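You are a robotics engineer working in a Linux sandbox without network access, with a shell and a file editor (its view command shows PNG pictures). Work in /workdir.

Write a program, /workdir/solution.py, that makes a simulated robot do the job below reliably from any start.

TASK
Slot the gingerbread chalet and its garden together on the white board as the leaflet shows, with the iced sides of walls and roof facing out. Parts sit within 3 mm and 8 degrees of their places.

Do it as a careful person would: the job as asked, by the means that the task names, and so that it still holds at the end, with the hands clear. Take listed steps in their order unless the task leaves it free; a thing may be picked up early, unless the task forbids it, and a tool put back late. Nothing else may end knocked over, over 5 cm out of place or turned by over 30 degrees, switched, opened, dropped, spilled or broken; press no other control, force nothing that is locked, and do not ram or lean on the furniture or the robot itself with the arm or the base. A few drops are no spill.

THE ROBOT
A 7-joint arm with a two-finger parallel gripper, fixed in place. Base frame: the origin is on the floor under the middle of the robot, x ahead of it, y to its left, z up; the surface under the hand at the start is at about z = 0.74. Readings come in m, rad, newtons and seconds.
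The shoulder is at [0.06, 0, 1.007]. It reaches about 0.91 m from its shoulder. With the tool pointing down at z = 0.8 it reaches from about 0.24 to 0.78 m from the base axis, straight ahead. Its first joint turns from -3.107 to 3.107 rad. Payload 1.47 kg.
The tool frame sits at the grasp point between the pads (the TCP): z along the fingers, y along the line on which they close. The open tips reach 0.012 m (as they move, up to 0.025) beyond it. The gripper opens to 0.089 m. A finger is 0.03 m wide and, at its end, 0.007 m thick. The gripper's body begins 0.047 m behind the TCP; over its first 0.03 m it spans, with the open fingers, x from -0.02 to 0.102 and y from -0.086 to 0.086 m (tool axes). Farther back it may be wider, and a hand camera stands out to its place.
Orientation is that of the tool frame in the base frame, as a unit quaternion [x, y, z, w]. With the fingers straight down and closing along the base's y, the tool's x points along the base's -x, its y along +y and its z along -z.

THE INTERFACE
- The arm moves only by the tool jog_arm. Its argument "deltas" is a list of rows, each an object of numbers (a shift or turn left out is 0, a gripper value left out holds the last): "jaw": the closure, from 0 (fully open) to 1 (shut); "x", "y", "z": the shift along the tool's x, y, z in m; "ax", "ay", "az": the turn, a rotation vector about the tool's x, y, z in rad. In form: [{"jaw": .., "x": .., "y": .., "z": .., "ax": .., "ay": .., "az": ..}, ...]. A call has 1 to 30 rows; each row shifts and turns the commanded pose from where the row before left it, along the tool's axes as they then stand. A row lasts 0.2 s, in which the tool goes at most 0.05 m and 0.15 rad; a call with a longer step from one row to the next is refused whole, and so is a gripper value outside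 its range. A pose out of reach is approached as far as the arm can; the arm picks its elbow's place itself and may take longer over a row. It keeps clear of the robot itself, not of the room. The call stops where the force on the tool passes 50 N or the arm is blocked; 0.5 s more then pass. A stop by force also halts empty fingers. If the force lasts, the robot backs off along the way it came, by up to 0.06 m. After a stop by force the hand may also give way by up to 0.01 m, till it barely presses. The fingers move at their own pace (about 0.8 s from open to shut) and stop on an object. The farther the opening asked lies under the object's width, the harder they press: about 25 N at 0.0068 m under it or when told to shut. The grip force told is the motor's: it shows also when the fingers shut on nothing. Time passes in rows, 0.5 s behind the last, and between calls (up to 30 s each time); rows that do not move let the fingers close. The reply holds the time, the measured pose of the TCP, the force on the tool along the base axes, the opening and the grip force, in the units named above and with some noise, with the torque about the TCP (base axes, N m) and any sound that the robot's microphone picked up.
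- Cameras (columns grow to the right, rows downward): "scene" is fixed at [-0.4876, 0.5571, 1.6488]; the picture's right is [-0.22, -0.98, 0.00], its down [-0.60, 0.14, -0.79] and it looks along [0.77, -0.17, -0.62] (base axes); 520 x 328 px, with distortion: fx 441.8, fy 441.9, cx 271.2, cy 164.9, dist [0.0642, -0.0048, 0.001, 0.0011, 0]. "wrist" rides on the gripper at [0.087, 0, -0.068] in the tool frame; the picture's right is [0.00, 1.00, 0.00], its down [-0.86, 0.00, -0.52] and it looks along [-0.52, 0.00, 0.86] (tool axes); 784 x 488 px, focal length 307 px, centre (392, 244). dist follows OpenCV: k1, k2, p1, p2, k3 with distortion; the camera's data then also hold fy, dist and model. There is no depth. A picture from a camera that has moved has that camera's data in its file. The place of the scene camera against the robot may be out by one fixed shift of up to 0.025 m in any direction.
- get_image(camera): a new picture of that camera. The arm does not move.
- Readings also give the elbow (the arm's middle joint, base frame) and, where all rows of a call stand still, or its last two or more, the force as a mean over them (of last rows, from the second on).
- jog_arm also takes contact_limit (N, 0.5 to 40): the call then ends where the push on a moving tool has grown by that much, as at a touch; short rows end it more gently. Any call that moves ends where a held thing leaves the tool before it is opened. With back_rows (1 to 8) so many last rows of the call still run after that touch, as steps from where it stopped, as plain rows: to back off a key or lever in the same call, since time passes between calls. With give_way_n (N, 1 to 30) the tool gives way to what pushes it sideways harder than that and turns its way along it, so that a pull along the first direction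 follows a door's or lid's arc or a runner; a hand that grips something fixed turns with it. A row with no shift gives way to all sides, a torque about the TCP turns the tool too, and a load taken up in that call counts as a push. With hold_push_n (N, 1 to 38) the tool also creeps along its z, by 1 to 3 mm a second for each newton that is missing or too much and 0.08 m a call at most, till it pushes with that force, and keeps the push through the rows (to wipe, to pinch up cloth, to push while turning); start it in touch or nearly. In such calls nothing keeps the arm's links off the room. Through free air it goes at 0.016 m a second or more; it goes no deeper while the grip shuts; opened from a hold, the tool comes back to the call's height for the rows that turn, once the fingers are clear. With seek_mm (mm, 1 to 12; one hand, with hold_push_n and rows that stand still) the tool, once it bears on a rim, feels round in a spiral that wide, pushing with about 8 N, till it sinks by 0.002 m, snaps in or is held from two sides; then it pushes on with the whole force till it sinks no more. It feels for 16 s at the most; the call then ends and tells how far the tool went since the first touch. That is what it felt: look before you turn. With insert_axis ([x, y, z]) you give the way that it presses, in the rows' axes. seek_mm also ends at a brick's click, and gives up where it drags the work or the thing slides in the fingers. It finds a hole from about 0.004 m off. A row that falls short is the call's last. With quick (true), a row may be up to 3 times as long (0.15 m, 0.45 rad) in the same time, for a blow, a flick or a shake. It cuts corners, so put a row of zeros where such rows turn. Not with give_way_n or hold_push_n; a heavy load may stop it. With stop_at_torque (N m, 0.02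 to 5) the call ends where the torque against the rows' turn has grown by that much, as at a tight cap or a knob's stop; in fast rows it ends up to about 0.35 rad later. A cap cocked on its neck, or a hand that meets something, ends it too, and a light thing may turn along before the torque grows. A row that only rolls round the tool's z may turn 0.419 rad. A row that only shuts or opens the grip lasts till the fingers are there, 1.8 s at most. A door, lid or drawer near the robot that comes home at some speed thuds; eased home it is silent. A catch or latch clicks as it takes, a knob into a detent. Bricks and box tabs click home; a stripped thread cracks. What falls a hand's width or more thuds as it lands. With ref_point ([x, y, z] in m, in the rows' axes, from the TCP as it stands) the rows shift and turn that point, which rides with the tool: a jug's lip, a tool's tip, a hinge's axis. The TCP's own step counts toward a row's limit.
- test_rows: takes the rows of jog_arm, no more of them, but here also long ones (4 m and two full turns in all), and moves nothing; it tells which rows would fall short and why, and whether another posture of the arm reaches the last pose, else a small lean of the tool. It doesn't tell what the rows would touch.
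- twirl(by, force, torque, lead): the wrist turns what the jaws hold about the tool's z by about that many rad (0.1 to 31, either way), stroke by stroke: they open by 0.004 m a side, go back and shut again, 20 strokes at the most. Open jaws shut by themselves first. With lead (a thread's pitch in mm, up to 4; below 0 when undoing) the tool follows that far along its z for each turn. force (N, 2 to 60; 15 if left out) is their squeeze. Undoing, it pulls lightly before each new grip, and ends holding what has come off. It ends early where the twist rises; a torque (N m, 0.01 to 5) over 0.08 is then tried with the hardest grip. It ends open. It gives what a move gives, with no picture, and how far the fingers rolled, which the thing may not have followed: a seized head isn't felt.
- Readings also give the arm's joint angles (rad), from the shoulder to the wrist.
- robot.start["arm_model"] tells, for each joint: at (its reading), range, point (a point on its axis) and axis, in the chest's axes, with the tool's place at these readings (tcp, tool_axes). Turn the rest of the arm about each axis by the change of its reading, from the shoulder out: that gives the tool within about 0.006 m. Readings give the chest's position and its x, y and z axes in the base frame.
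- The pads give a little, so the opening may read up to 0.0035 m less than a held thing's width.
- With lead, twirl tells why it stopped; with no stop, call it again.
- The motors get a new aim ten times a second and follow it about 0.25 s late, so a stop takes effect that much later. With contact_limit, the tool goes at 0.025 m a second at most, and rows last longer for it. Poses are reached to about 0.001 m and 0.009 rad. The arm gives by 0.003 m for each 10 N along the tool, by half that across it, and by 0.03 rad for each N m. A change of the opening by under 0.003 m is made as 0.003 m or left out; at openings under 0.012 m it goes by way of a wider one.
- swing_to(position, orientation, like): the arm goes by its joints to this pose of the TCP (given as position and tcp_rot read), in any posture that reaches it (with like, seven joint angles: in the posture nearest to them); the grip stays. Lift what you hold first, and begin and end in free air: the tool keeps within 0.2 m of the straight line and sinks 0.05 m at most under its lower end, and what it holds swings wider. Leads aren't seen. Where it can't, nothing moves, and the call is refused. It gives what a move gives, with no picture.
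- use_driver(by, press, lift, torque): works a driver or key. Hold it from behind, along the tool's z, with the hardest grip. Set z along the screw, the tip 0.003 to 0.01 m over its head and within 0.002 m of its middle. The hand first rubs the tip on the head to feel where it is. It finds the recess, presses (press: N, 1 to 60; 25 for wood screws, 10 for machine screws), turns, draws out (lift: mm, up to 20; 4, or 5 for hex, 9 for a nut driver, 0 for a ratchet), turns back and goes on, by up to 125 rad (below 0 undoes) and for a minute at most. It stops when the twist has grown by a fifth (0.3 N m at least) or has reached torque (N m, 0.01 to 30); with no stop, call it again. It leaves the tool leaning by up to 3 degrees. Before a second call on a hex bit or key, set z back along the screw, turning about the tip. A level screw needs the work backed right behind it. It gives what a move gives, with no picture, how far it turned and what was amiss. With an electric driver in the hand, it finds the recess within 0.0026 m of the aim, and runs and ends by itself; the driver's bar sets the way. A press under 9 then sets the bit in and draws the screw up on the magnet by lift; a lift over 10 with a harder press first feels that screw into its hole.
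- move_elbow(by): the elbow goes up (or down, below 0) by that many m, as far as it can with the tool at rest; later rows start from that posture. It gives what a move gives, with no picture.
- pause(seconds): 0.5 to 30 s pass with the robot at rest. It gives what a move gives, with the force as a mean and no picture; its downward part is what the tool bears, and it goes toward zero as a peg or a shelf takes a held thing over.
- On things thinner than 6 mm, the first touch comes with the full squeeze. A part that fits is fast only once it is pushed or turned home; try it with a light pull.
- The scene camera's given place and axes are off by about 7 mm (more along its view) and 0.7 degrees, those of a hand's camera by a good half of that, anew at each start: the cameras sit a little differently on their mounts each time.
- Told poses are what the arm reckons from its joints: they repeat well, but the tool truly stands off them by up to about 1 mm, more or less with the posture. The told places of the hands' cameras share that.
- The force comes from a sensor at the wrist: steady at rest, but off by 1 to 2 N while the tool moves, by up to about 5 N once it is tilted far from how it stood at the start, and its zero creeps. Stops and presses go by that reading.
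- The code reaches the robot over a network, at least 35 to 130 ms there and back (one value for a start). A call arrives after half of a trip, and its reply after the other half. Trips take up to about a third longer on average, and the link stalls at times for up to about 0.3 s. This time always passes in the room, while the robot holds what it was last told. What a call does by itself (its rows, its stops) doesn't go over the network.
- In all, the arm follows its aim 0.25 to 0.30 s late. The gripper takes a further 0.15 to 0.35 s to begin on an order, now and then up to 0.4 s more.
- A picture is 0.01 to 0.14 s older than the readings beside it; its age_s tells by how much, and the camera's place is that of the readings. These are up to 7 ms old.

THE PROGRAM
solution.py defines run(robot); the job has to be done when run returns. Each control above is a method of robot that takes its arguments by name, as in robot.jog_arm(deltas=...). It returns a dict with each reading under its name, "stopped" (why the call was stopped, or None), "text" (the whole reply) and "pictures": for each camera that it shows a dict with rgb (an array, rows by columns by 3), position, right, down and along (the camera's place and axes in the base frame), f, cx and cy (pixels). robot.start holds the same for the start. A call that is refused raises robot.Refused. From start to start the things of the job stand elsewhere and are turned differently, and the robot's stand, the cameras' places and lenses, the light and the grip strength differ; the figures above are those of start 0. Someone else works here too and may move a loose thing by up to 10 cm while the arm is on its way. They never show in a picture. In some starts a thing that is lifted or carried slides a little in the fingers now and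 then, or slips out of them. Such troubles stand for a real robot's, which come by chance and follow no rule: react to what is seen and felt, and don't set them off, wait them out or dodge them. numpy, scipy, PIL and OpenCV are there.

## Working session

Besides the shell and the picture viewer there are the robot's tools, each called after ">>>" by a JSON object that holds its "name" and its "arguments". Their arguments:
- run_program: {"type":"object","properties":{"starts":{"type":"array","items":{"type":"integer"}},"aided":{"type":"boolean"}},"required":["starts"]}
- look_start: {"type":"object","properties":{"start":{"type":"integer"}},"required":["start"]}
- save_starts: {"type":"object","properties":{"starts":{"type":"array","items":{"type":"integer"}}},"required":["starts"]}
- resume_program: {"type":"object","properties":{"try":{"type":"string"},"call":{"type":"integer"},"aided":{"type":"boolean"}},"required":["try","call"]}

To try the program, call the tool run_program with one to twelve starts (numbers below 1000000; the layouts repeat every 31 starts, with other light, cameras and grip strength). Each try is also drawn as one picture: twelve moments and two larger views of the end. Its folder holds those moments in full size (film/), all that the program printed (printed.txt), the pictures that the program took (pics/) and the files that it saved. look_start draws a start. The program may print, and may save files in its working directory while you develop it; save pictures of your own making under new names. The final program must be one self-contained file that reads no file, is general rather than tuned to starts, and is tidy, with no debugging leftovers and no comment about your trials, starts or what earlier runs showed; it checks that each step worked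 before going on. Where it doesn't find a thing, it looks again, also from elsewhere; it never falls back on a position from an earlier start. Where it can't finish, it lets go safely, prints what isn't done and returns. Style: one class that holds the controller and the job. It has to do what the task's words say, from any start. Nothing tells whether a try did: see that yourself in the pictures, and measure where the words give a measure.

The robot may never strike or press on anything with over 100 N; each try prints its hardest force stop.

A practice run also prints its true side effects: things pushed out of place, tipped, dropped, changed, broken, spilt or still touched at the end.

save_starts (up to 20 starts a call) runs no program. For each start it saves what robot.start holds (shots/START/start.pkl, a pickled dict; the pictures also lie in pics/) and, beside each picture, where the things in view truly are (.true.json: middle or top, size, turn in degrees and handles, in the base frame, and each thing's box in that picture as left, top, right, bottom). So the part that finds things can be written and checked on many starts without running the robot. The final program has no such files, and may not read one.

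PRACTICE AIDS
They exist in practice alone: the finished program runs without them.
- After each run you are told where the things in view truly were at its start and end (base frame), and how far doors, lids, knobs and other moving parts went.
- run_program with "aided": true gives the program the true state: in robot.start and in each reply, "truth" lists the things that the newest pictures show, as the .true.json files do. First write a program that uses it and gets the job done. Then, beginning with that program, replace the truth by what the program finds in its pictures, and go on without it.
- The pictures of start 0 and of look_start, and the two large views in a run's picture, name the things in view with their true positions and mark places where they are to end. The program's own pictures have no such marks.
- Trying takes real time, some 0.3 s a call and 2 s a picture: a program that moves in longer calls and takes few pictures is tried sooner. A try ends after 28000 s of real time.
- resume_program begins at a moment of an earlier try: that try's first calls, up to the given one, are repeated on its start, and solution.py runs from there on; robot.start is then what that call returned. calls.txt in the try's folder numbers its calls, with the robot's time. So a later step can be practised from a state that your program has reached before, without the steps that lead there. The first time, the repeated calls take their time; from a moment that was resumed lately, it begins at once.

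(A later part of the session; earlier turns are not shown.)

```bash
cd /workdir && ls && wc -l src/*.py && cat src/00_geom.py
```

```text
B1.npy
base.py
build.sh
cal0.py
dev.py
e1.py
e10.py
e11.py
e12.py
e13.py
e14.py
e2.py
e3.py
e4.py
e5.py
e6.py
e7.py
e8.py
e9.py
exp.sh
jt.py
lg.sh
m2.py
m3.py
m4.py
meas.py
mk.sh
mont.py
mv.py
pics
resume.sh
runs
shots
solution.py
src
src_ctx3
start0
t0.py
t1.py
t10.py
t11.py
t12.py
t13.py
t2.py
t3.py
t4.py
t5.py
t6.py
t7.py
t8.py
t9.py
tab.py
v
vis0.py
x1.npy
  278 src/00_geom.py
  299 src/05_vision.py
  139 src/07_kit.py
  249 src/10_motion.py
  249 src/20_look.py
  111 src/30_plan.py
  288 src/40_job.py
 1613 total
"""Builds the gingerbread chalet and its garden on the white board.

Every part is known by its shape.  The wrist camera is calibrated on the board; parts are found by
colour and measured by fitting their edges.  Before each insertion the held part and the house are
measured in one picture.  Lengths are in metres, except in the drawings of the parts (millimetres).
"""
import itertools
from types import SimpleNamespace as Record

import cv2
import numpy as np
from scipy.optimize import least_squares
from scipy.spatial.transform import Rotation

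MM = 1e-3
PI = np.pi
UP = np.array([0.0, 0.0, 1.0])
FULL = 0.089


def rot(*vector):
    return cv2.Rodrigues(np.ravel(vector).astype(float))[0]


def rotvec(R):
    return Rotation.from_matrix(R[:3, :3]).as_rotvec()


def pose(p=(0, 0, 0), R=None):
    M = np.eye(4)
    M[:3, 3] = p
    if R is not None:
        M[:3, :3] = R
    return M


def twist(x):
    return pose(x[:3], rot(x[3:]))


def untwist(M):
    return np.r_[M[:3, 3], rotvec(M)]


def inv(M):
    return pose(-M[:3, :3].T @ M[:3, 3], M[:3, :3].T)


def apply(M, points):
    return np.asarray(points) @ M[:3, :3].T + M[:3, 3]


def shifted(M, shift):
    return pose(M[:3, 3] + shift, M[:3, :3])


def norm(v):
    return np.linalg.norm(v, axis=-1)


def unit(v):
    return v / np.maximum(norm(v), 1e-12)[..., None]


def wrap(angle):
    return (angle + PI) % (2 * PI) - PI


def level(v):
    return v * [1.0, 1.0, 0.0]


def without(things, left_out):
    return [t for t in things if not any(t is other for other in left_out)]


def downward(heading):
    """Tool axes with the fingers down and the camera looking toward the heading."""
    return rot(0, 0, heading) @ np.diag([-1.0, 1.0, -1.0])


def rect(cx, cy, w, h):
    return [(cx - w / 2, cy - h / 2), (cx + w / 2, cy - h / 2), (cx + w / 2, cy + h / 2), (cx - w / 2, cy + h / 2)]


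def octagon(cx, cy, across):
    r = across / 2 / np.cos(PI / 8)
    return [(cx + r * np.cos(a), cy + r * np.sin(a)) for a in (np.arange(8) + 0.5) * PI / 4]


def mirrored(half):
    """A counter-clockwise outline from its right half, given from the bottom up."""
    return list(half) + [(-x, y) for x, y in reversed(half)]


def inside(points, a, b):
    """Even-odd test of 2-D points against the closed rings made of the segments a-b."""
    x, y = points[:, :1], points[:, 1:2]
    straddle = (a[:, 1] > y) != (b[:, 1] > y)
    rise = np.where(b[:, 1] == a[:, 1], 1.0, b[:, 1] - a[:, 1])
    return (straddle & (x < a[:, 0] + (y - a[:, 1]) * (b[:, 0] - a[:, 0]) / rise)).sum(1) % 2 == 1


def prism(outline, lo, hi, colour, holes=(), upright=False):
    """An outline in x-y drawn out along z, or an upright one in x-z drawn out along y."""
    rings = [np.array(outline) * MM] + [np.array(h)[::-1] * MM for h in holes]
    return Record(a=np.vstack(rings), b=np.vstack([np.roll(r, -1, 0) for r in rings]),
                  before=np.vstack([np.roll(r, 1, 0) for r in rings]), lo=lo * MM, hi=hi * MM, colour=colour,
                  axes=rot(PI / 2, 0, 0) if upright else np.eye(3))


def blocked(solid, eye, points):
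    """Which of the points the prism hides from the eye."""
    e, p = eye @ solid.axes, points @ solid.axes
    d = e - p
    lo = np.r_[solid.a.min(0), solid.lo]
    hi = np.r_[solid.a.max(0), solid.hi]
    d = np.where(np.abs(d) < 1e-9, 1e-9, d)
    t0, t1 = (lo - p) / d, (hi - p) / d
    enter, leave = np.maximum(np.minimum(t0, t1).max(1), 0), np.minimum(np.maximum(t0, t1).min(1), 1)
    hit = enter < leave
    k = np.flatnonzero(hit)
    if len(k):
        s = p[k, :2] + (enter[k, None] + 1e-6) * d[k, :2]
        r = (leave[k] - enter[k])[:, None] * d[k, :2]
        side, q = solid.b - solid.a, solid.a[None] - s[:, None]
        den = r[:, None, 0] * side[:, 1] - r[:, None, 1] * side[:, 0]
        den = np.where(np.abs(den) < 1e-15, 1e-15, den)
        t = (q[..., 0] * side[:, 1] - q[..., 1] * side[:, 0]) / den
        u = (q[..., 0] * r[:, None, 1] - q[..., 1] * r[:, None, 0]) / den
        hit[k] = ((t > 0) & (t < 1) & (u >= 0) & (u <= 1)).any(1) | inside(s, solid.a, solid.b)
    return hit


def prism_edges(solid, step):
    """Rows of point, direction and the normals of the two faces that meet there."""
    rows = []

    def line(p, q, n1, n2):
        length = norm(q - p)
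        count = int(round(length / step + 0.1))
        for t in (np.arange(count) + 0.5) / max(count, 1):
            rows.append([p + t * (q - p), (q - p) / length, n1, n2])

    for o, a, b in zip(solid.before, solid.a, solid.b):
        out, last = (np.r_[unit(np.array([v[1], -v[0]])), 0] for v in (b - a, a - o))
        line(np.r_[a, solid.hi], np.r_[b, solid.hi], UP, out)
        line(np.r_[b, solid.lo], np.r_[a, solid.lo], -UP, out)
        if out @ last < 0.95:
            line(np.r_[a, solid.lo], np.r_[a, solid.hi], last, out)
    return np.array(rows) @ solid.axes.T


def prism_faces(solid, step):
    """Rows of point and normal, spread over the faces."""
    lo, hi = solid.a.min(0), solid.a.max(0)
    spread = [l + (h - l) * (np.arange(n) + 0.5) / n for l, h in zip(np.r_[lo, solid.lo], np.r_[hi, solid.hi])
              for n in [max(1, int(round((h - l) / step)))]]
    grid = np.array(list(itertools.product(*spread[:2])))
    rows = [[np.r_[g, w], n] for g in grid[inside(grid, solid.a, solid.b)]
            for w, n in ((solid.hi, UP), (solid.lo, -UP))]
    for a, b in zip(solid.a, solid.b):
        count = int(round(norm(b - a) / step))
        out = np.r_[unit(np.array([b[1] - a[1], a[0] - b[0]])), 0]
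        rows += [[np.r_[a + (i + 0.5) / count * (b - a), w], out] for i in range(count) for w in spread[2]]
    return np.array(rows) @ solid.axes.T


def turned_skin(profile, sides=20):
    """Edge rows and face rows of the facets that a profile of (radius, height) sweeps about z."""
    r, z = (np.array(profile) * MM).T
    a = np.arange(sides) * 2 * PI / sides
    grid = np.stack([np.outer(r, np.cos(a)), np.outer(r, np.sin(a)), np.outer(z, np.ones(sides))], -1)
    round_step, up_step = np.roll(grid, -1, 1) - grid, grid[1:] - grid[:-1]
    normal = unit(np.cross(round_step[1:] + round_step[:-1], up_step))
    ribs = [grid[:-1] + up_step / 2, unit(up_step), np.roll(normal, 1, 1), normal]
    hoops = [(grid + round_step / 2)[1:-1], unit(round_step[1:-1]), normal[:-1], normal[1:]]
    faces = [grid[:-1] + up_step / 2 + (round_step[1:] + round_step[:-1]) / 4, normal]
    return (np.vstack([np.stack(rows, 2).reshape(-1, 4, 3) for rows in (ribs, hoops)]),
            np.stack(faces, 2).reshape(-1, 2, 3))


def shape(solids, step=2.0, turned=()):
    """A part made of prisms; for a turned part they only cast its shadow and profiles give its look."""
    skins = ([(*turned_skin(profile), colour) for profile, colour in turned]
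             or [(prism_edges(s, step * MM), prism_faces(s, 2 * step * MM), s.colour) for s in solids])
    edges, faces = (np.vstack([skin[k] for skin in skins]) for k in (0, 1))
    edge_colours, face_colours = (np.concatenate([[skin[2]] * len(skin[k]) for skin in skins]) for k in (0, 1))
    points = np.vstack([edges[:, 0], faces[:, 0]])
    outward = unit(edges[:, 2] + edges[:, 3])
    outer = (points @ outward.T).max(0) - (edges[:, 0] * outward).sum(1) < 2.5 * MM
    return Record(solids=solids, outer=outer, edges=edges, faces=faces, edge_colours=edge_colours,
                  face_colours=face_colours, points=points, middle=(points.min(0) + points.max(0)) / 2,
                  radius=norm(np.ptp(points, axis=0)) / 2)


def rounded(width, depth, radius):
    arc = np.linspace(0, PI / 2, 5)
    return [(sx * (width / 2 - radius) + radius * np.cos(a + k * PI / 2),
             sy * (depth / 2 - radius) + radius * np.sin(a + k * PI / 2))
            for k, (sx, sy) in enumerate(((1, 1), (-1, 1), (-1, -1), (1, -1))) for a in arc]


GINGER, WHITE, GREEN, RED, WOOD = range(5)
PITCH = np.radians(28.0)
PEGS = [np.array([53.0, 59.7]), np.array([24.7, 74.8])]
HOUSE_Y, WALL_X, GABLE_Y, RIDGE_Z = 25.0, 46.0, 42.0, 83.0


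def roof_peg(foot):
    down, out = np.array([np.cos(PITCH), -np.sin(PITCH)]), np.array([np.sin(PITCH), np.cos(PITCH)])
    return [tuple(foot + u * down + v * out) for u, v in ((6, 0), (6, 8), (5, 9), (-5, 9), (-6, 8), (-6, 0))]


FIR_SIDE = [(25, 0), (25, 4), (15, 23), (19.5, 23), (10.7, 43), (14.5, 43), (8.2, 64)]
STEM = [(0, -9), (3, -9), (4.1, -7.9), (4.1, -4), (4.1, 0), (7.5, 0), (7.3, 5), (6.6, 10), (5.9, 16.3)]
CAP = [(5.9, 16.3)] + [(12.8 * np.cos(a) ** 0.8, 16.3 + 13.3 * np.sin(a)) for a in np.linspace(0, 1.57, 9)]
SHAPES = dict(
    board=shape([prism(mirrored([(118, -100), (126.5, -96.5), (130, -88), (130, 88), (126.5, 96.5), (118, 100)]),
                       -16, 0, WHITE,
                       holes=[rect(s * WALL_X, HOUSE_Y, 8.5, 50.5) for s in (-1, 1)]
                       + [rect(s * 97, -62, 16.5, 6.5) for s in (-1, 1)] + [octagon(36, -72, 8.5)])], step=3.5),
    wall=shape([prism(mirrored([(24, -9), (25, -8), (25, 0), (56, 0), (56, 52), (48, 52), (46.4, 49.5), (46.4, 26),
                                (37.6, 26), (37.6, 49.5), (36, 52)]), -4, 4, GINGER, upright=True)]),
    gable=shape([prism(mirrored([(40, 0), (41.6, 2.5), (41.6, 26), (50.4, 26), (50.4, 2.5), (52, 0), (60, 0), (60, 56)]
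                                + roof_peg(PEGS[0]) + roof_peg(PEGS[1])
                                + [(9.3, RIDGE_Z), (4, RIDGE_Z), (4, 91), (3, 92)]), -4, 4, GINGER, upright=True)]),
    plank=shape([prism(rect(0, 0, 130, 30.7), 0, 8, GINGER, holes=[rect(s * GABLE_Y, 0, 9.3, 12.5) for s in (-1, 1)])]),
    beam=shape([prism(rect(0, 0, 130, 18), 0, 13, WHITE,
                      holes=[rect(s * GABLE_Y, 0, 9.3, 8.5) for s in (-1, 1)] + [rect(0, 0, 8.5, 8.5)])]),
    red_fir=shape([prism(mirrored([(7, -9), (8, -8), (8, 0)] + FIR_SIDE + [(5, 64), (3.4, 61.5), (3.4, 32)]),
                         -3, 3, GREEN, upright=True)], step=1.5),
    white_fir=shape([prism([(3.4, 32), (3.4, 2.5), (5, 0)] + mirrored(FIR_SIDE) + [(-5, 0), (-3.4, 2.5), (-3.4, 32)],
                           -3, 3, GREEN, upright=True)], step=1.5),
    chimney=shape([prism(rect(0, 0, 17.7, 17.7), 0, 24.7, GINGER), prism(rect(0, 0, 20.5, 20.5), 24.7, 28.1, WHITE),
                   prism(rect(0, 0, 7.7, 7.7), -9, 0, GINGER)], step=1.2),
    toadstool=shape([prism(octagon(0, 0, 6.6), -8, 0, WHITE), prism(octagon(0, 0, 11), 0.5, 17, WHITE),
                     prism(octagon(0, 0, 22), 16.8, 21, RED), prism(octagon(0, 0, 15), 21, 26, RED)],
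                    turned=[(STEM, WHITE), (CAP, RED)]),
    wall_rack=shape([prism(rounded(140, 180, 6), -22, 0, WOOD,
                           holes=[rect(0, y, w, 8.5) for y, w in ((-67.5, 50.5), (-22.5, 50.5), (22.5, 120.5),
                                                                  (67.5, 120.5))])], step=3.5),
    fir_rack=shape([prism(rounded(400, 50, 6), -22, 0, WOOD,
                          holes=[rect(x, 0, w, 6.5) for x, w in ((-145, 16.5), (-75, 50.5), (-5, 16.5), (65, 50.5))]
                          + [rect(125, 0, 8.5, 8.5), octagon(170, 0, 8.5)])], step=3.5))
RACKS = dict(wall_rack=[("wall", 0, -67.5, 0), ("wall", 0, -22.5, 0), ("gable", 0, 22.5, -10), ("gable", 0, 67.5, -10)],
             fir_rack=[("red_fir", -145, 0, 0), ("white_fir", -75, 0, -10), ("red_fir", -5, 0, 0),
                       ("white_fir", 65, 0, -10)])


def tip_length(opening):
    """How far the fingertips reach beyond the TCP."""
    return np.interp(opening, [0, 0.008, 0.018, 0.031, 0.045, 0.06, 0.075, FULL],
                     [0.0248, 0.0254, 0.0256, 0.0252, 0.0238, 0.0214, 0.0177, 0.0127])


def hand_boxes(opening):
    """Low and high corners of the boxes that hold the fingers, the gripper and its camera, in tool axes."""
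    gap, tip = opening / 2 / MM, tip_length(opening) / MM
    finger = [(15.5, gap, gap + 7.5, tip - 20, tip), (16, gap, gap + 13, tip - 39, tip - 20),
              (16, gap, gap + 22, tip - 50, tip - 39), (18, gap, gap + 34, -47, tip - 50)]
    boxes = [[(-w, min(s * a, s * b), top), (w, max(s * a, s * b), end)]
             for w, a, b, top, end in finger for s in (-1, 1)]
    wide = max(50, gap + 42)
    return np.array(boxes + [[(-22, -wide, -77), (102, wide, -47)], [(-45, -62, -250), (115, 62, -77)]]) * MM


def hand_corners(M, opening):
    return apply(M, [corner for box in hand_boxes(opening) for corner in itertools.product(*box.T)])


def clearance(M, opening, points):
    """The least distance from the hand to the points; all but the fingertips count as a little bigger."""
    q = apply(inv(M), points)
    q = q[(np.abs(q[:, 1]) < 0.11) & (np.abs(q[:, 0] - 0.035) < 0.11) & (q[:, 2] < 0.036)]
    gaps = [norm(np.maximum(np.maximum(low - p, p - high), 0)).min(initial=0.01)
            for low, high in hand_boxes(opening) for p in [q[q[:, 2] < high[2] + 0.01]]]
    return min(gaps - np.array([0, 0, 0, 0, 1, 1, 2, 2, 5, 5]) * MM)
```

```bash
cd /workdir && cat src/05_vision.py src/07_kit.py
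```

```text
def make_view(picture, camera, hand=None, opening=FULL):
    """A picture with its camera's pose; what the fingers hide is marked as unseen."""
    rgb, f, centre = picture["rgb"], picture["f"], np.array([picture["cx"], picture["cy"]])
    if picture.get("dist") is not None:
        lens = np.array([[f, 0, centre[0]], [0, picture.get("fy", f), centre[1]], [0, 0, 1]])
        rgb = cv2.undistort(rgb, lens, np.array(picture["dist"], float))
    view = Record(rgb=rgb, camera=camera, f=f, centre=centre, looks=None,
                  smooth=cv2.GaussianBlur(rgb.astype(np.float32), (0, 0), 0.6))
    hidden = np.zeros(rgb.shape[:2], np.uint8)
    for box in hand_boxes(opening)[:8] if hand is not None else ():
        corners = project(view, apply(hand, list(itertools.product(*box.T))))[0]
        cv2.fillConvexPoly(hidden, cv2.convexHull(np.round(corners).astype(np.int32)), 1)
    hidden[[0, -1]] = hidden[:, [0, -1]] = 1
    view.seen = cv2.dilate(hidden, np.ones((5, 5), np.uint8)) == 0
    return view


def project(view, points):
    q = apply(inv(view.camera), points)
    depth = np.maximum(q[..., 2], 1e-3)
    return view.f * q[..., :2] / depth[..., None] + view.centre, depth


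def pixels(image, uv, *channel):
    """The nearest pixels; places off the picture give its rim."""
    column, row = (np.clip(uv[..., k] + 0.5, 0, image.shape[1 - k] - 1).astype(np.int32) for k in (0, 1))
    return image[(row, column, *channel)]


def in_sight(view, points, things):
    """Which of the points the view shows, with these things in the way."""
    eye = view.camera[:3, 3]
    free = pixels(view.seen, project(view, points)[0])
    rays = unit(points - eye)
    for thing in things:
        back = inv(thing.pose)
        near = free & (norm(np.cross(rays, apply(thing.pose, thing.shape.middle) - eye)) < thing.shape.radius + MM)
        for solid in thing.shape.solids if near.any() else ():
            free[near] &= ~blocked(solid, apply(back, eye), apply(back, points[near]))
    return free


def visible_edges(view, things, others=()):
    """Samples of the edges that the view shows: point, direction, and the outward normal if on an outline."""
    eye = view.camera[:3, 3]
    e = np.vstack([t.shape.edges @ t.pose[:3, :3].T + np.outer([1, 0, 0, 0], t.pose[:3, 3]) for t in things])
    sight = unit(eye - e[:, 0])
    front = (sight[:, None] * e[:, 2:]).sum(2) > 0
    outline, normal, corner = front[:, 0] != front[:, 1], np.cross(sight, e[:, 1]), e[:, 2] + e[:, 3]
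    keep = (outline | (front.all(1) & ((e[:, 2] * e[:, 3]).sum(1) < 0.6))) & (norm(normal) > 0.25)
    keep[keep] = in_sight(view, (e[:, 0] + 0.1 * MM * corner)[keep], list(things) + list(others))
    outward = unit(normal) * (np.sign((normal * corner).sum(1)) * outline)[:, None]
    return e[keep, 0], e[keep, 1], outward[keep]


def edge_matches(view, points, directions, width):
    """The strongest colour steps across each edge, within a width in metres or a few pixels."""
    uv, depth = project(view, points)
    along = unit(project(view, points + 0.1 * MM * directions)[0] - uv)
    across = along[:, ::-1] * [-1, 1]
    reach = float(np.clip(width * view.f / np.median(depth), 2.0, 30.0))
    steps = np.arange(-np.ceil(reach) - 1, np.ceil(reach) + 1.1, 0.5)
    line = uv[:, None] + steps[:, None] * across[:, None]
    profile = sum(cv2.remap(view.smooth, (line + s * along[:, None]).astype(np.float32), None, cv2.INTER_CUBIC)
                  for s in (-1.0, 0.0, 1.0)) / 3
    change = profile[:, 2:] - profile[:, :-2]
    grey = change.mean(2)
    slope = np.sqrt(grey ** 2 + 2 * ((change - grey[..., None]) ** 2).sum(2))
    a, b, c = slope[:, :-2], slope[:, 1:-1], slope[:, 2:]
    strength = b / (profile[:, 2:-2].mean(2) + 40) * (b > a) * (b >= c) * pixels(view.seen, line[:, 2:-2])
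    offset = steps[2:-2] + 0.25 * (a - c) / np.minimum(a - 2 * b + c, -1e-6)
    best = np.argsort(-strength, 1)[:, :4]
    strength, offset = np.take_along_axis(strength, best, 1), np.take_along_axis(offset, best, 1)
    return Record(across=across, reach=reach, weight=np.clip((strength - 0.025) / 0.1, 0, 1),
                  found=(uv * across).sum(1)[:, None] + np.clip(offset, -99, 99))


def moved(things, change):
    return [thing_of(t.kind, change @ t.pose) for t in things]


def fit_edges(things, frame, views, spread, widths, others=()):
    """Moves the things together with a frame until their edges lie on those in the views.

    The spread says how far each of the frame's six coordinates is expected to be off.  Outlines may look
    a little swollen or shrunk, which must not be taken for nearness."""
    now, swell, stiffness = frame, 0.0, np.diag(np.r_[spread, 0.3 * MM] ** -2.0)
    information, hits = stiffness, []
    for width in widths:
        sets = []
        for view in views:
            points, directions, outward = visible_edges(view, moved(things, now @ inv(frame)), others)
            if len(points) >= 8:
                sorts = np.c_[norm(outward) > 0, np.abs(directions @ now[:3, 1]) > 0.7]
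                match = edge_matches(view, points + swell * outward, directions, width)
                sets.append((view, apply(inv(now), points), outward @ now[:3, :3], sorts, match))
        for narrowing in (0.6, 0.5, 0.4, 0.3, 0.25, 0.25):
            information, pull, hits = stiffness.copy(), -stiffness @ np.r_[untwist(inv(frame) @ now), swell], []
            for view, local, side, sorts, match in sets:
                uv, depth = project(view, apply(now, local + swell * side))
                miss = match.found - (uv * match.across).sum(1)[:, None]
                sigma = max(narrowing * match.reach, 0.55)
                weight = match.weight * np.exp(-0.5 * (miss / sigma) ** 2)
                hits.append(np.c_[weight.max(1) > 0.1, sorts])
                weight /= (weight.sum(1, keepdims=True) + 0.25) * sigma ** 2 * 4
                slope = np.c_[view.f * match.across, -((uv - view.centre) * match.across).sum(1)] / depth[:, None]
                slope = slope @ view.camera[:3, :3].T @ now[:3, :3]
                slope = np.c_[slope, np.cross(local, slope), (slope * side).sum(1)]
                information += slope.T @ (slope * weight.sum(1)[:, None])
                pull += slope.T @ (weight * miss).sum(1)
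            step = np.linalg.solve(information, pull)
            now, swell = now @ twist(step[:6]), swell + step[6]
    hit, outline, crosswise = np.vstack(hits + [np.zeros((0, 3), bool)]).T
    return Record(frame=now, change=now @ inv(frame), covariance=np.linalg.inv(information)[:6, :6],
                  swell=swell,  #DEV
                  count=int(outline.sum()), support=hit[outline].sum() / (outline.sum() + 3),
                  crosswise=hit[crosswise].sum() / (crosswise.sum() + 1))


def hand_eye(sightings, board):
    """The camera's error on its mount and the board's pose, from (told camera, fit of the board) pairs."""
    wobble = np.diag(np.square([0.5 * MM] * 3 + [0.002] * 3))
    weights = [np.linalg.cholesky(np.linalg.inv(fit.covariance + wobble)).T for _, fit in sightings]

    def misfit(x):
        rows = [w @ untwist(inv(told @ twist(x[:6]) @ fit.seen) @ board @ twist(x[6:]))
                for w, (told, fit) in zip(weights, sightings)]
        return np.r_[np.concatenate(rows), x[:3] / 0.01, x[3:6] / 0.02, x[9:11] / 0.001]

    x = least_squares(misfit, np.zeros(12), loss="soft_l1", f_scale=2.0, x_scale=MM).x
    return twist(x[:6]), board @ twist(x[6:]), np.abs(misfit(x)[:-8]).reshape(-1, 6).max(1)


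def chroma(rgb):
    tone = np.log(rgb + 5.0)
    return tone[..., :2] - tone[..., 1:]


def white_of(view):
    """The tint of the brightest things in a view that holds the board."""
    blue = view.smooth[..., 2]
    return np.median(chroma(view.smooth[blue >= np.percentile(blue, 92)]), 0)


def read_colours(view, white):
    """Notes how much each pixel looks like each of the materials."""
    def ramp(x, low, high):
        return np.clip((x - low) / (high - low), 0, 1)

    rgb = cv2.GaussianBlur(view.smooth, (0, 0), 0.7)
    a, b = np.moveaxis(chroma(rgb) - white, 2, 0)
    view.looks = np.dstack([ramp(a + b, 0.8, 1.1) * ramp(b, 0.22, 0.42),
                            ramp(a + b, 0.3, 0.14) * ramp(rgb.mean(2), 45, 80),
                            ramp(b - a, 0.45, 0.85),
                            ramp(a - b, 0.35, 0.65) * ramp(rgb[..., 0], 35, 65),
                            ramp(a + b, 0.42, 0.55) * ramp(a + b, 1.05, 0.85)]).astype(np.float32)
    view.looks[~view.seen] = -1
    return view


def discounting(view, things):
    """The view with no say on a colour wherever one of the things accounts for that colour."""
    looks = view.looks.copy()
    for thing in things:
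        uv, depth = project(view, apply(thing.pose, thing.shape.edges[:, 0]))
        if depth.min() > 0.02:
            covered = cv2.fillConvexPoly(np.zeros(looks.shape[:2], np.uint8), cv2.convexHull(uv.astype(np.int32)), 1)
            covered = cv2.dilate(covered, np.ones((4, 4), np.uint8)) > 0
            for colour in set(thing.shape.face_colours):
                looks[covered, colour] = -1
    return Record(**dict(vars(view), looks=looks))


def probes(things, count, margin):
    """Points that should show a material's colour, and points just off the edges that should not."""
    inner, outer = [], []
    for t in things:
        R, f, e = t.pose[:3, :3].T, t.shape.faces, t.shape.edges[t.shape.outer]
        inner.append(np.c_[apply(t.pose, f[:, 0]), f[:, 1] @ R, f[:, 1] @ R, t.shape.face_colours])
        halo = e[:, 0] + margin * unit(e[:, 2] + e[:, 3])
        outer.append(np.c_[apply(t.pose, halo), e[:, 2] @ R, e[:, 3] @ R, t.shape.edge_colours[t.shape.outer]])
    inner, outer = np.vstack(inner), np.vstack(outer)
    inner = inner[inner[:, 5] > -0.5]
    return [rows[(np.arange(min(count, len(rows))) * 0.6180339887 % 1 * len(rows)).astype(int)]
            for rows in (inner, outer)]


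def colour_score(samples, frames, views, hiding=None):
    """How well the colours in the views agree with the probes, for each of many frames."""
    totals = np.zeros((2, 2, len(frames)))
    for view in views:
        relative = (inv(view.camera) @ frames).astype(np.float32)
        eyes = -np.einsum("kij,ki->kj", relative[:, :3, :3], relative[:, :3, 3])
        for total, rows, is_halo in zip(totals, samples, (False, True)):
            q = relative[:, :3, :3] @ rows[:, :3].T.astype(np.float32) + relative[:, :3, 3:]
            uv = np.moveaxis(view.f * q[:, :2] / np.maximum(q[:, 2:], 1e-3), 1, 2) + view.centre
            front = [eyes @ n.T > (rows[:, :3] * n).sum(1) for n in (rows[:, 3:6], rows[:, 6:9])]
            colours = rows[:, 9].astype(int)
            value = pixels(view.looks, uv, colours)
            used = (front[0] != front[1] if is_halo else front[0]) & (value >= 0)
            if hiding is not None:
                used[0] &= in_sight(view, apply(frames[0], rows[:, :3] + 0.2 * MM * rows[:, 3:6]), hiding[is_halo])
            weight = used * np.array([1, 0.5, 1, 1, 0.2])[colours]
            total += (weight * value).sum(1), weight.sum(1)
    (shown, inner), (spilt, outer) = totals
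    doubt = 0.08 * len(samples[0])
    return shown / (inner + doubt) - (spilt + 0.25 * doubt) / (outer + 0.5 * doubt)


def level_frames(places, yaws):
    frames = np.tile(np.eye(4), (len(places), len(yaws), 1, 1))
    frames[..., :3, :3] = Rotation.from_rotvec(np.outer(yaws, UP)).as_matrix()
    frames[..., :3, 3] = places[:, None]
    return frames.reshape(-1, 4, 4)


def grid_around(centre, radius, step):
    span = np.arange(-radius, radius + step / 2, step)
    return centre + np.stack(np.meshgrid(span, span, [0.0]), -1)[:, :, 0]


def seeds(thing, views, centre, radius, step):
    """Places over which the views show a patch of the thing's colours that is not much wider than the thing."""
    places = grid_around(centre, radius, step)
    points = apply(thing.pose, thing.shape.points)
    lift = UP * (points[:, 2].max() - min(np.ptp(points[:, 2]) / 2, 8 * MM))
    wide = int((np.sort(np.ptp(points, axis=0))[1] * 1.4 + 12 * MM) / step) | 1
    colours = [RED] if RED in thing.shape.face_colours else list(set(thing.shape.face_colours))
    votes, count = 0.0, 0.5
    for view in views:
        value = pixels(view.looks, project(view, places + lift)[0])[..., colours]
        patch = cv2.morphologyEx(np.maximum(value, 0), cv2.MORPH_TOPHAT, np.ones((wide, wide), np.uint8))
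        votes = votes + cv2.blur(np.atleast_3d(patch).max(2), (3, 3))
        count = count + (value >= 0).all(2)
    share = (votes / count * (norm((places - SHOULDER)[..., :2]) < 0.95) * (norm(places - centre) < radius)).ravel()
    return places.reshape(-1, 3)[np.argsort(-share)[:min(2000, int((share > 0.2).sum()))]]


def colour_search(things, views, centre, radius, step, turns, keep):
    """Likely level frames for things that are given in such a frame, the best first."""
    anchor = apply(things[0].pose, things[0].shape.middle)
    if len(things) > 1 and radius < 0.2:
        anchor, places = things[-1].pose[:3, 3], grid_around(centre, radius, step).reshape(-1, 3)
        places = places[norm(places - centre) < radius]
    else:
        places = seeds(things[0], views, centre, radius, step)
    if not len(places):
        return []
    centring = pose(anchor * [-1, -1, 0])
    samples = probes(moved(things, centring), 70, 1.3 * step)
    turn_step = min(1.3 * step / norm(samples[1][:, :2]).max(), PI / 8)
    frames = level_frames(places, np.arange(0, 2 * PI / turns, turn_step))
    score = np.concatenate([colour_score(samples, frames[k:k + 3000], views) for k in range(0, len(frames), 3000)])
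    nudges = level_frames(grid_around(np.zeros(3), step, step / 2).reshape(-1, 3), np.linspace(-1, 1, 5) * turn_step)
    samples, found = probes(moved(things, centring), 200, step), []
    while len(found) < keep and score.max() > 0.12:
        best = frames[score.argmax()]
        near = best @ nudges
        found.append(near[colour_score(samples, near, views).argmax()] @ centring)
        angle = np.arctan2(frames[:, 1, 0], frames[:, 0, 0]) - np.arctan2(best[1, 0], best[0, 0])
        score[(norm(frames[:, :2, 3] - best[:2, 3]) < max(3 * step, 0.35 * things[0].shape.radius))
              & (np.abs(wrap(angle * turns)) < turns * 0.5)] = 0
    return found


def merit(things, views, others, fit):
    """Edges and colours taken together: about 0.5 or more for a thing that is really there."""
    hiding = [list(things) + list(others), list(others)]
    margin = 3.5 * np.median([project(v, things[0].pose[:3, 3])[1] / v.f for v in views])
    return fit.support * colour_score(probes(things, 250, max(margin, 3 * MM)), np.eye(4)[None], views, hiding)[0]


def thing_of(kind, M, base=None, seat=None):
    """A thing at a pose; base is the rack or board that it is slotted into, at its seat."""
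    return Record(kind=kind, shape=SHAPES[kind], pose=M, base=base, seat=seat)


def resting(kind, R=np.eye(3)):
    """The part turned like that, with its middle over the origin and its lowest point at height zero."""
    shift = -R @ SHAPES[kind].middle
    shift[2] = -(SHAPES[kind].points @ R[2]).min()
    return thing_of(kind, pose(shift, R))


def detect(layout, views, centre, radius, others, keep, loose_height=1.5 * MM):
    """Where the things of the layout, which keep together, may stand: (merit, frame), the best first."""
    step = np.clip(layout[0].shape.radius / 9, 4 * MM, 12 * MM)
    turns = 2 if layout[0].kind in ("plank", "beam", "board") and len(layout) == 1 else 1
    if layout[0].kind in ("chimney", "toadstool") and layout[0].pose[2, 2] > 0.99:
        turns = 4 if layout[0].kind == "chimney" else 16
    views, found = [discounting(view, others) for view in views], []
    for frame in colour_search(layout, views, centre, radius, step, turns, keep):
        things = moved(layout, frame)
        fit = fit_edges(things, frame, views, [step, step, loose_height, 0.004, 0.004, 0.1],
                        [step, step / 2, 1.5 * MM], others)
        found.append((merit(moved(things, fit.change), views, others, fit), fit.frame))
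    return sorted(found, key=lambda entry: -entry[0])


def handling(carrier, width, pinch, height, depths, spins, entry, guided, slides=(0,), short=0.0):
    """How a part is gripped and fitted, from millimetres.

    The fingers close to pinch under its width, reach one of the depths below the given height and may
    slide along it.  It looks the same in so many spins.  It meets its carrier at entry above its seat,
    stands by itself from guided above it on, and may be let go short of it if the fingers have no room."""
    return Record(carrier=carrier, width=width * MM, pinch=pinch * MM, point=UP * height * MM,
                  depths=np.array(depths) * MM, spins=spins, entry=entry * MM, guided=guided * MM,
                  slides=np.array(slides) * MM, short=short * MM)


HANDLING = dict(wall=handling("board", 8, 0.8, 52, (22, 13), 2, 9, 4.5),
                gable=handling("wall", 8, 0.8, 92, (33, 27), 2, 52, 20),
                plank=handling("gable", 30.7, 2.0, 8, (6.5,), 2, 9, 4.5, (0, -8, 8, -16, 16), 7),
                beam=handling("gable", 18, 1.9, 13, (6,), 2, 9, 4.5, (0, -8, 8, -16, 16), 3),
                chimney=handling("beam", 21, 1.6, 27, (14, 9), 4, 9, 4.5, (0, -8, 8)),
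                red_fir=handling("board", 6, 1.3, 64, (35, 28), 2, 9, 4.5),
                white_fir=handling("red_fir", 6, 1.3, 64, (13,), 2, 64, 25, short=16),
                toadstool=handling("board", 26, 1.8, 21.5, (11,), 24, 9, 4.5, (0, -8, 8)))
SMALL = dict(chimney=np.radians(86), toadstool=np.radians(73))
ICED = ("wall", "gable")
KIT = ["wall_rack", "fir_rack", "plank", "plank", "plank", "plank", "beam", "chimney", "toadstool"]
LEAST_MERIT = dict(board=0.3, wall_rack=0.33, fir_rack=0.33, plank=0.2, beam=0.4, chimney=0.3, toadstool=0.3)
LEAST_SUPPORT = dict(board=0.58, wall_rack=0.6, fir_rack=0.82)


def seat(x, y, z, yaw=0.0, slope=0.0):
    return pose(np.array([x, y, z]) * MM, rot(0, slope, 0) @ rot(0, 0, yaw))


STEPS = [("side walls", "wall", [seat(s * WALL_X, HOUSE_Y, 0, s * PI / 2) for s in (-1, 1)]),
         ("gables", "gable", [seat(0, HOUSE_Y - GABLE_Y, 0), seat(0, HOUSE_Y + GABLE_Y, 0, PI)]),
         *[(f"{row} roof planks", "plank", [seat(s * x, HOUSE_Y, z, PI / 2, s * PITCH) for s in (-1, 1)])
           for row, (x, z) in zip(("lower", "upper"), PEGS)],
         ("ridge beam", "beam", [seat(0, HOUSE_Y, RIDGE_Z, PI / 2)]),
         ("chimney", "chimney", [seat(0, HOUSE_Y, RIDGE_Z + 13)]),
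         ("red-dotted fir halves", "red_fir", [seat(s * 97, -62, 0) for s in (-1, 1)]),
         ("white-dotted fir halves", "white_fir", [seat(s * 97, -62, 0, PI / 2) for s in (-1, 1)]),
         ("toadstool", "toadstool", [seat(36, -72, 0)])]
SEATS = {kind: seats for _, kind, seats in STEPS}
PARKING = [seat(0, y, 0) for y in (-67.5, 22.5, 67.5)]
NUDGES = np.array([(0, 0), (1, 0), (-1, 0), (0, 0.9), (0, -0.9), (2, 0), (-2, 0)]) * MM


def middle(thing):
    return apply(thing.pose, thing.shape.middle)


def cloud(things):
    return np.vstack([apply(t.pose, t.shape.points) for t in things] + [np.zeros((0, 3))])


def lifted(M, height):
    """The pose moved along its own z."""
    return M @ pose(UP * height)


def spins(kind):
    count = HANDLING[kind].spins
    return [rot(0, 0, 2 * PI * k / count) for k in range(count)]


def new_group(kind):
    """A thing with all that it holds at the outset; the thing itself comes last."""
    root = thing_of(kind, np.eye(4))
    return [thing_of(part, seat(*at), root, seat(*at)) for part, *at in RACKS.get(kind, [])] + [root]


def layouts(group):
    """The ways in which a group may be met on the table, each a list of things in a level frame."""
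    root = group[-1]
    turns = [np.eye(3)] + ([rot(0, SMALL[root.kind], 0)] if root.kind in SMALL else [])
    return [moved(group, resting(root.kind, R).pose @ inv(root.pose)) for R in turns]


def outline_gap(thing, points):
    """How near the points come to the thing, seen from above."""
    outline = cv2.convexHull(cloud([thing])[:, :2].astype(np.float32))
    near = points[norm(level(points - middle(thing))) < thing.shape.radius + 0.05][::3]
    return min((-cv2.pointPolygonTest(outline, (float(x), float(y)), True) for x, y, _ in near), default=0.05)


def slot_darkness(board, view):
    """How much darker than their surroundings the board's slots look at this pose."""
    slots = np.array([(s * x, y + dy, -1) for s in (-1, 1) for x, y, reach in ((WALL_X, HOUSE_Y, 18), (97, -62, 0))
                      for dy in (-reach, 0, reach)]) * MM
    shade = [np.log(pixels(view.smooth, project(view, apply(board, slots + offset))[0], 1) + 5)
             for offset in ([0, 0, 0], [0.016, 0.008, 0])]
    return np.mean(shade[1] - shade[0])


def icing_on(thing, side, views, others):
    """On how many samples a wall's or gable's face is seen, and how far its palest spots outshine the rest."""
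    x, z = np.meshgrid(np.arange(-30, 30.1, 1.5), np.arange(14, 46, 1.5))
    points = apply(thing.pose, np.c_[x.ravel(), np.full(x.size, side * 4.3), z.ravel()] * MM)
    best = (0, 0.0)
    for view in views:
        facing = side * unit(view.camera[:3, 3] - points) @ thing.pose[:3, 1] > 0.25
        shown = facing & in_sight(view, points, [thing] + others)
        if shown.sum() > best[0]:
            blue = pixels(view.smooth, project(view, points[shown])[0], 2) + 8
            best = (int(shown.sum()), np.percentile(blue, 93) / np.percentile(blue, 25))
    return best


def iced_side(thing, views, others):
    """The side of the part's y on which its icing is, or 0 if the views don't tell."""
    faces = {side: icing_on(thing, side, views, others) for side in (-1, 1)}
    side = max(faces, key=faces.get)
    count, contrast = faces[side]
    return 0 if count < 700 else side if contrast > 1.8 else -side


def grips(part):
    """The tool poses in which the fingers could take the part where it is, each with a cost.

    From overhead the camera would not see the toadstool's peg."""
    way = HANDLING[part.kind]
    point, tip = apply(part.pose, way.point), tip_length(way.width)
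    for spin, pitch in itertools.product(spins(part.kind), np.radians(np.arange(-70, 71, 10))):
        R = part.pose[:3, :3] @ spin @ downward(0) @ rot(0, pitch, 0)
        if abs(R[2, 1]) > 0.2 or R[2, 2] > -0.45 or (abs(pitch) > 0.4 and part.kind not in SMALL):
            continue
        for (rank, depth), slide in itertools.product(enumerate(way.depths), way.slides):
            bite = (depth - slide * R[2, 0] - 15.5 * MM * abs(R[2, 0])) / -R[2, 2]
            if bite > 4 * MM or (bite > 0 and part.kind not in SMALL):
                cost = 3 * pitch ** 2 + 2 * abs(pitch) + 3 * (1 + R[2, 2]) + 10 * R[2, 1] ** 2
                cost += 0.3 * rank + abs(slide) / 0.025 + 8 * (part.kind == "toadstool" and pitch > 0.1)
                yield cost, pose(point + (bite - tip) * R[:, 2] - slide * R[:, 0], R)


def squared(grip, kind):
    """A part's pose in the hand once the pads have lined it up."""
    normal = max((grip[:3, :3] @ spin[:, 1] for spin in spins(kind)), key=lambda n: n[1])
    R = rot(np.cross(normal, [0, 1, 0])) @ grip[:3, :3]
    point = HANDLING[kind].point
    return pose(apply(grip, point) * [1, 0, 1] - R @ point, R)
```

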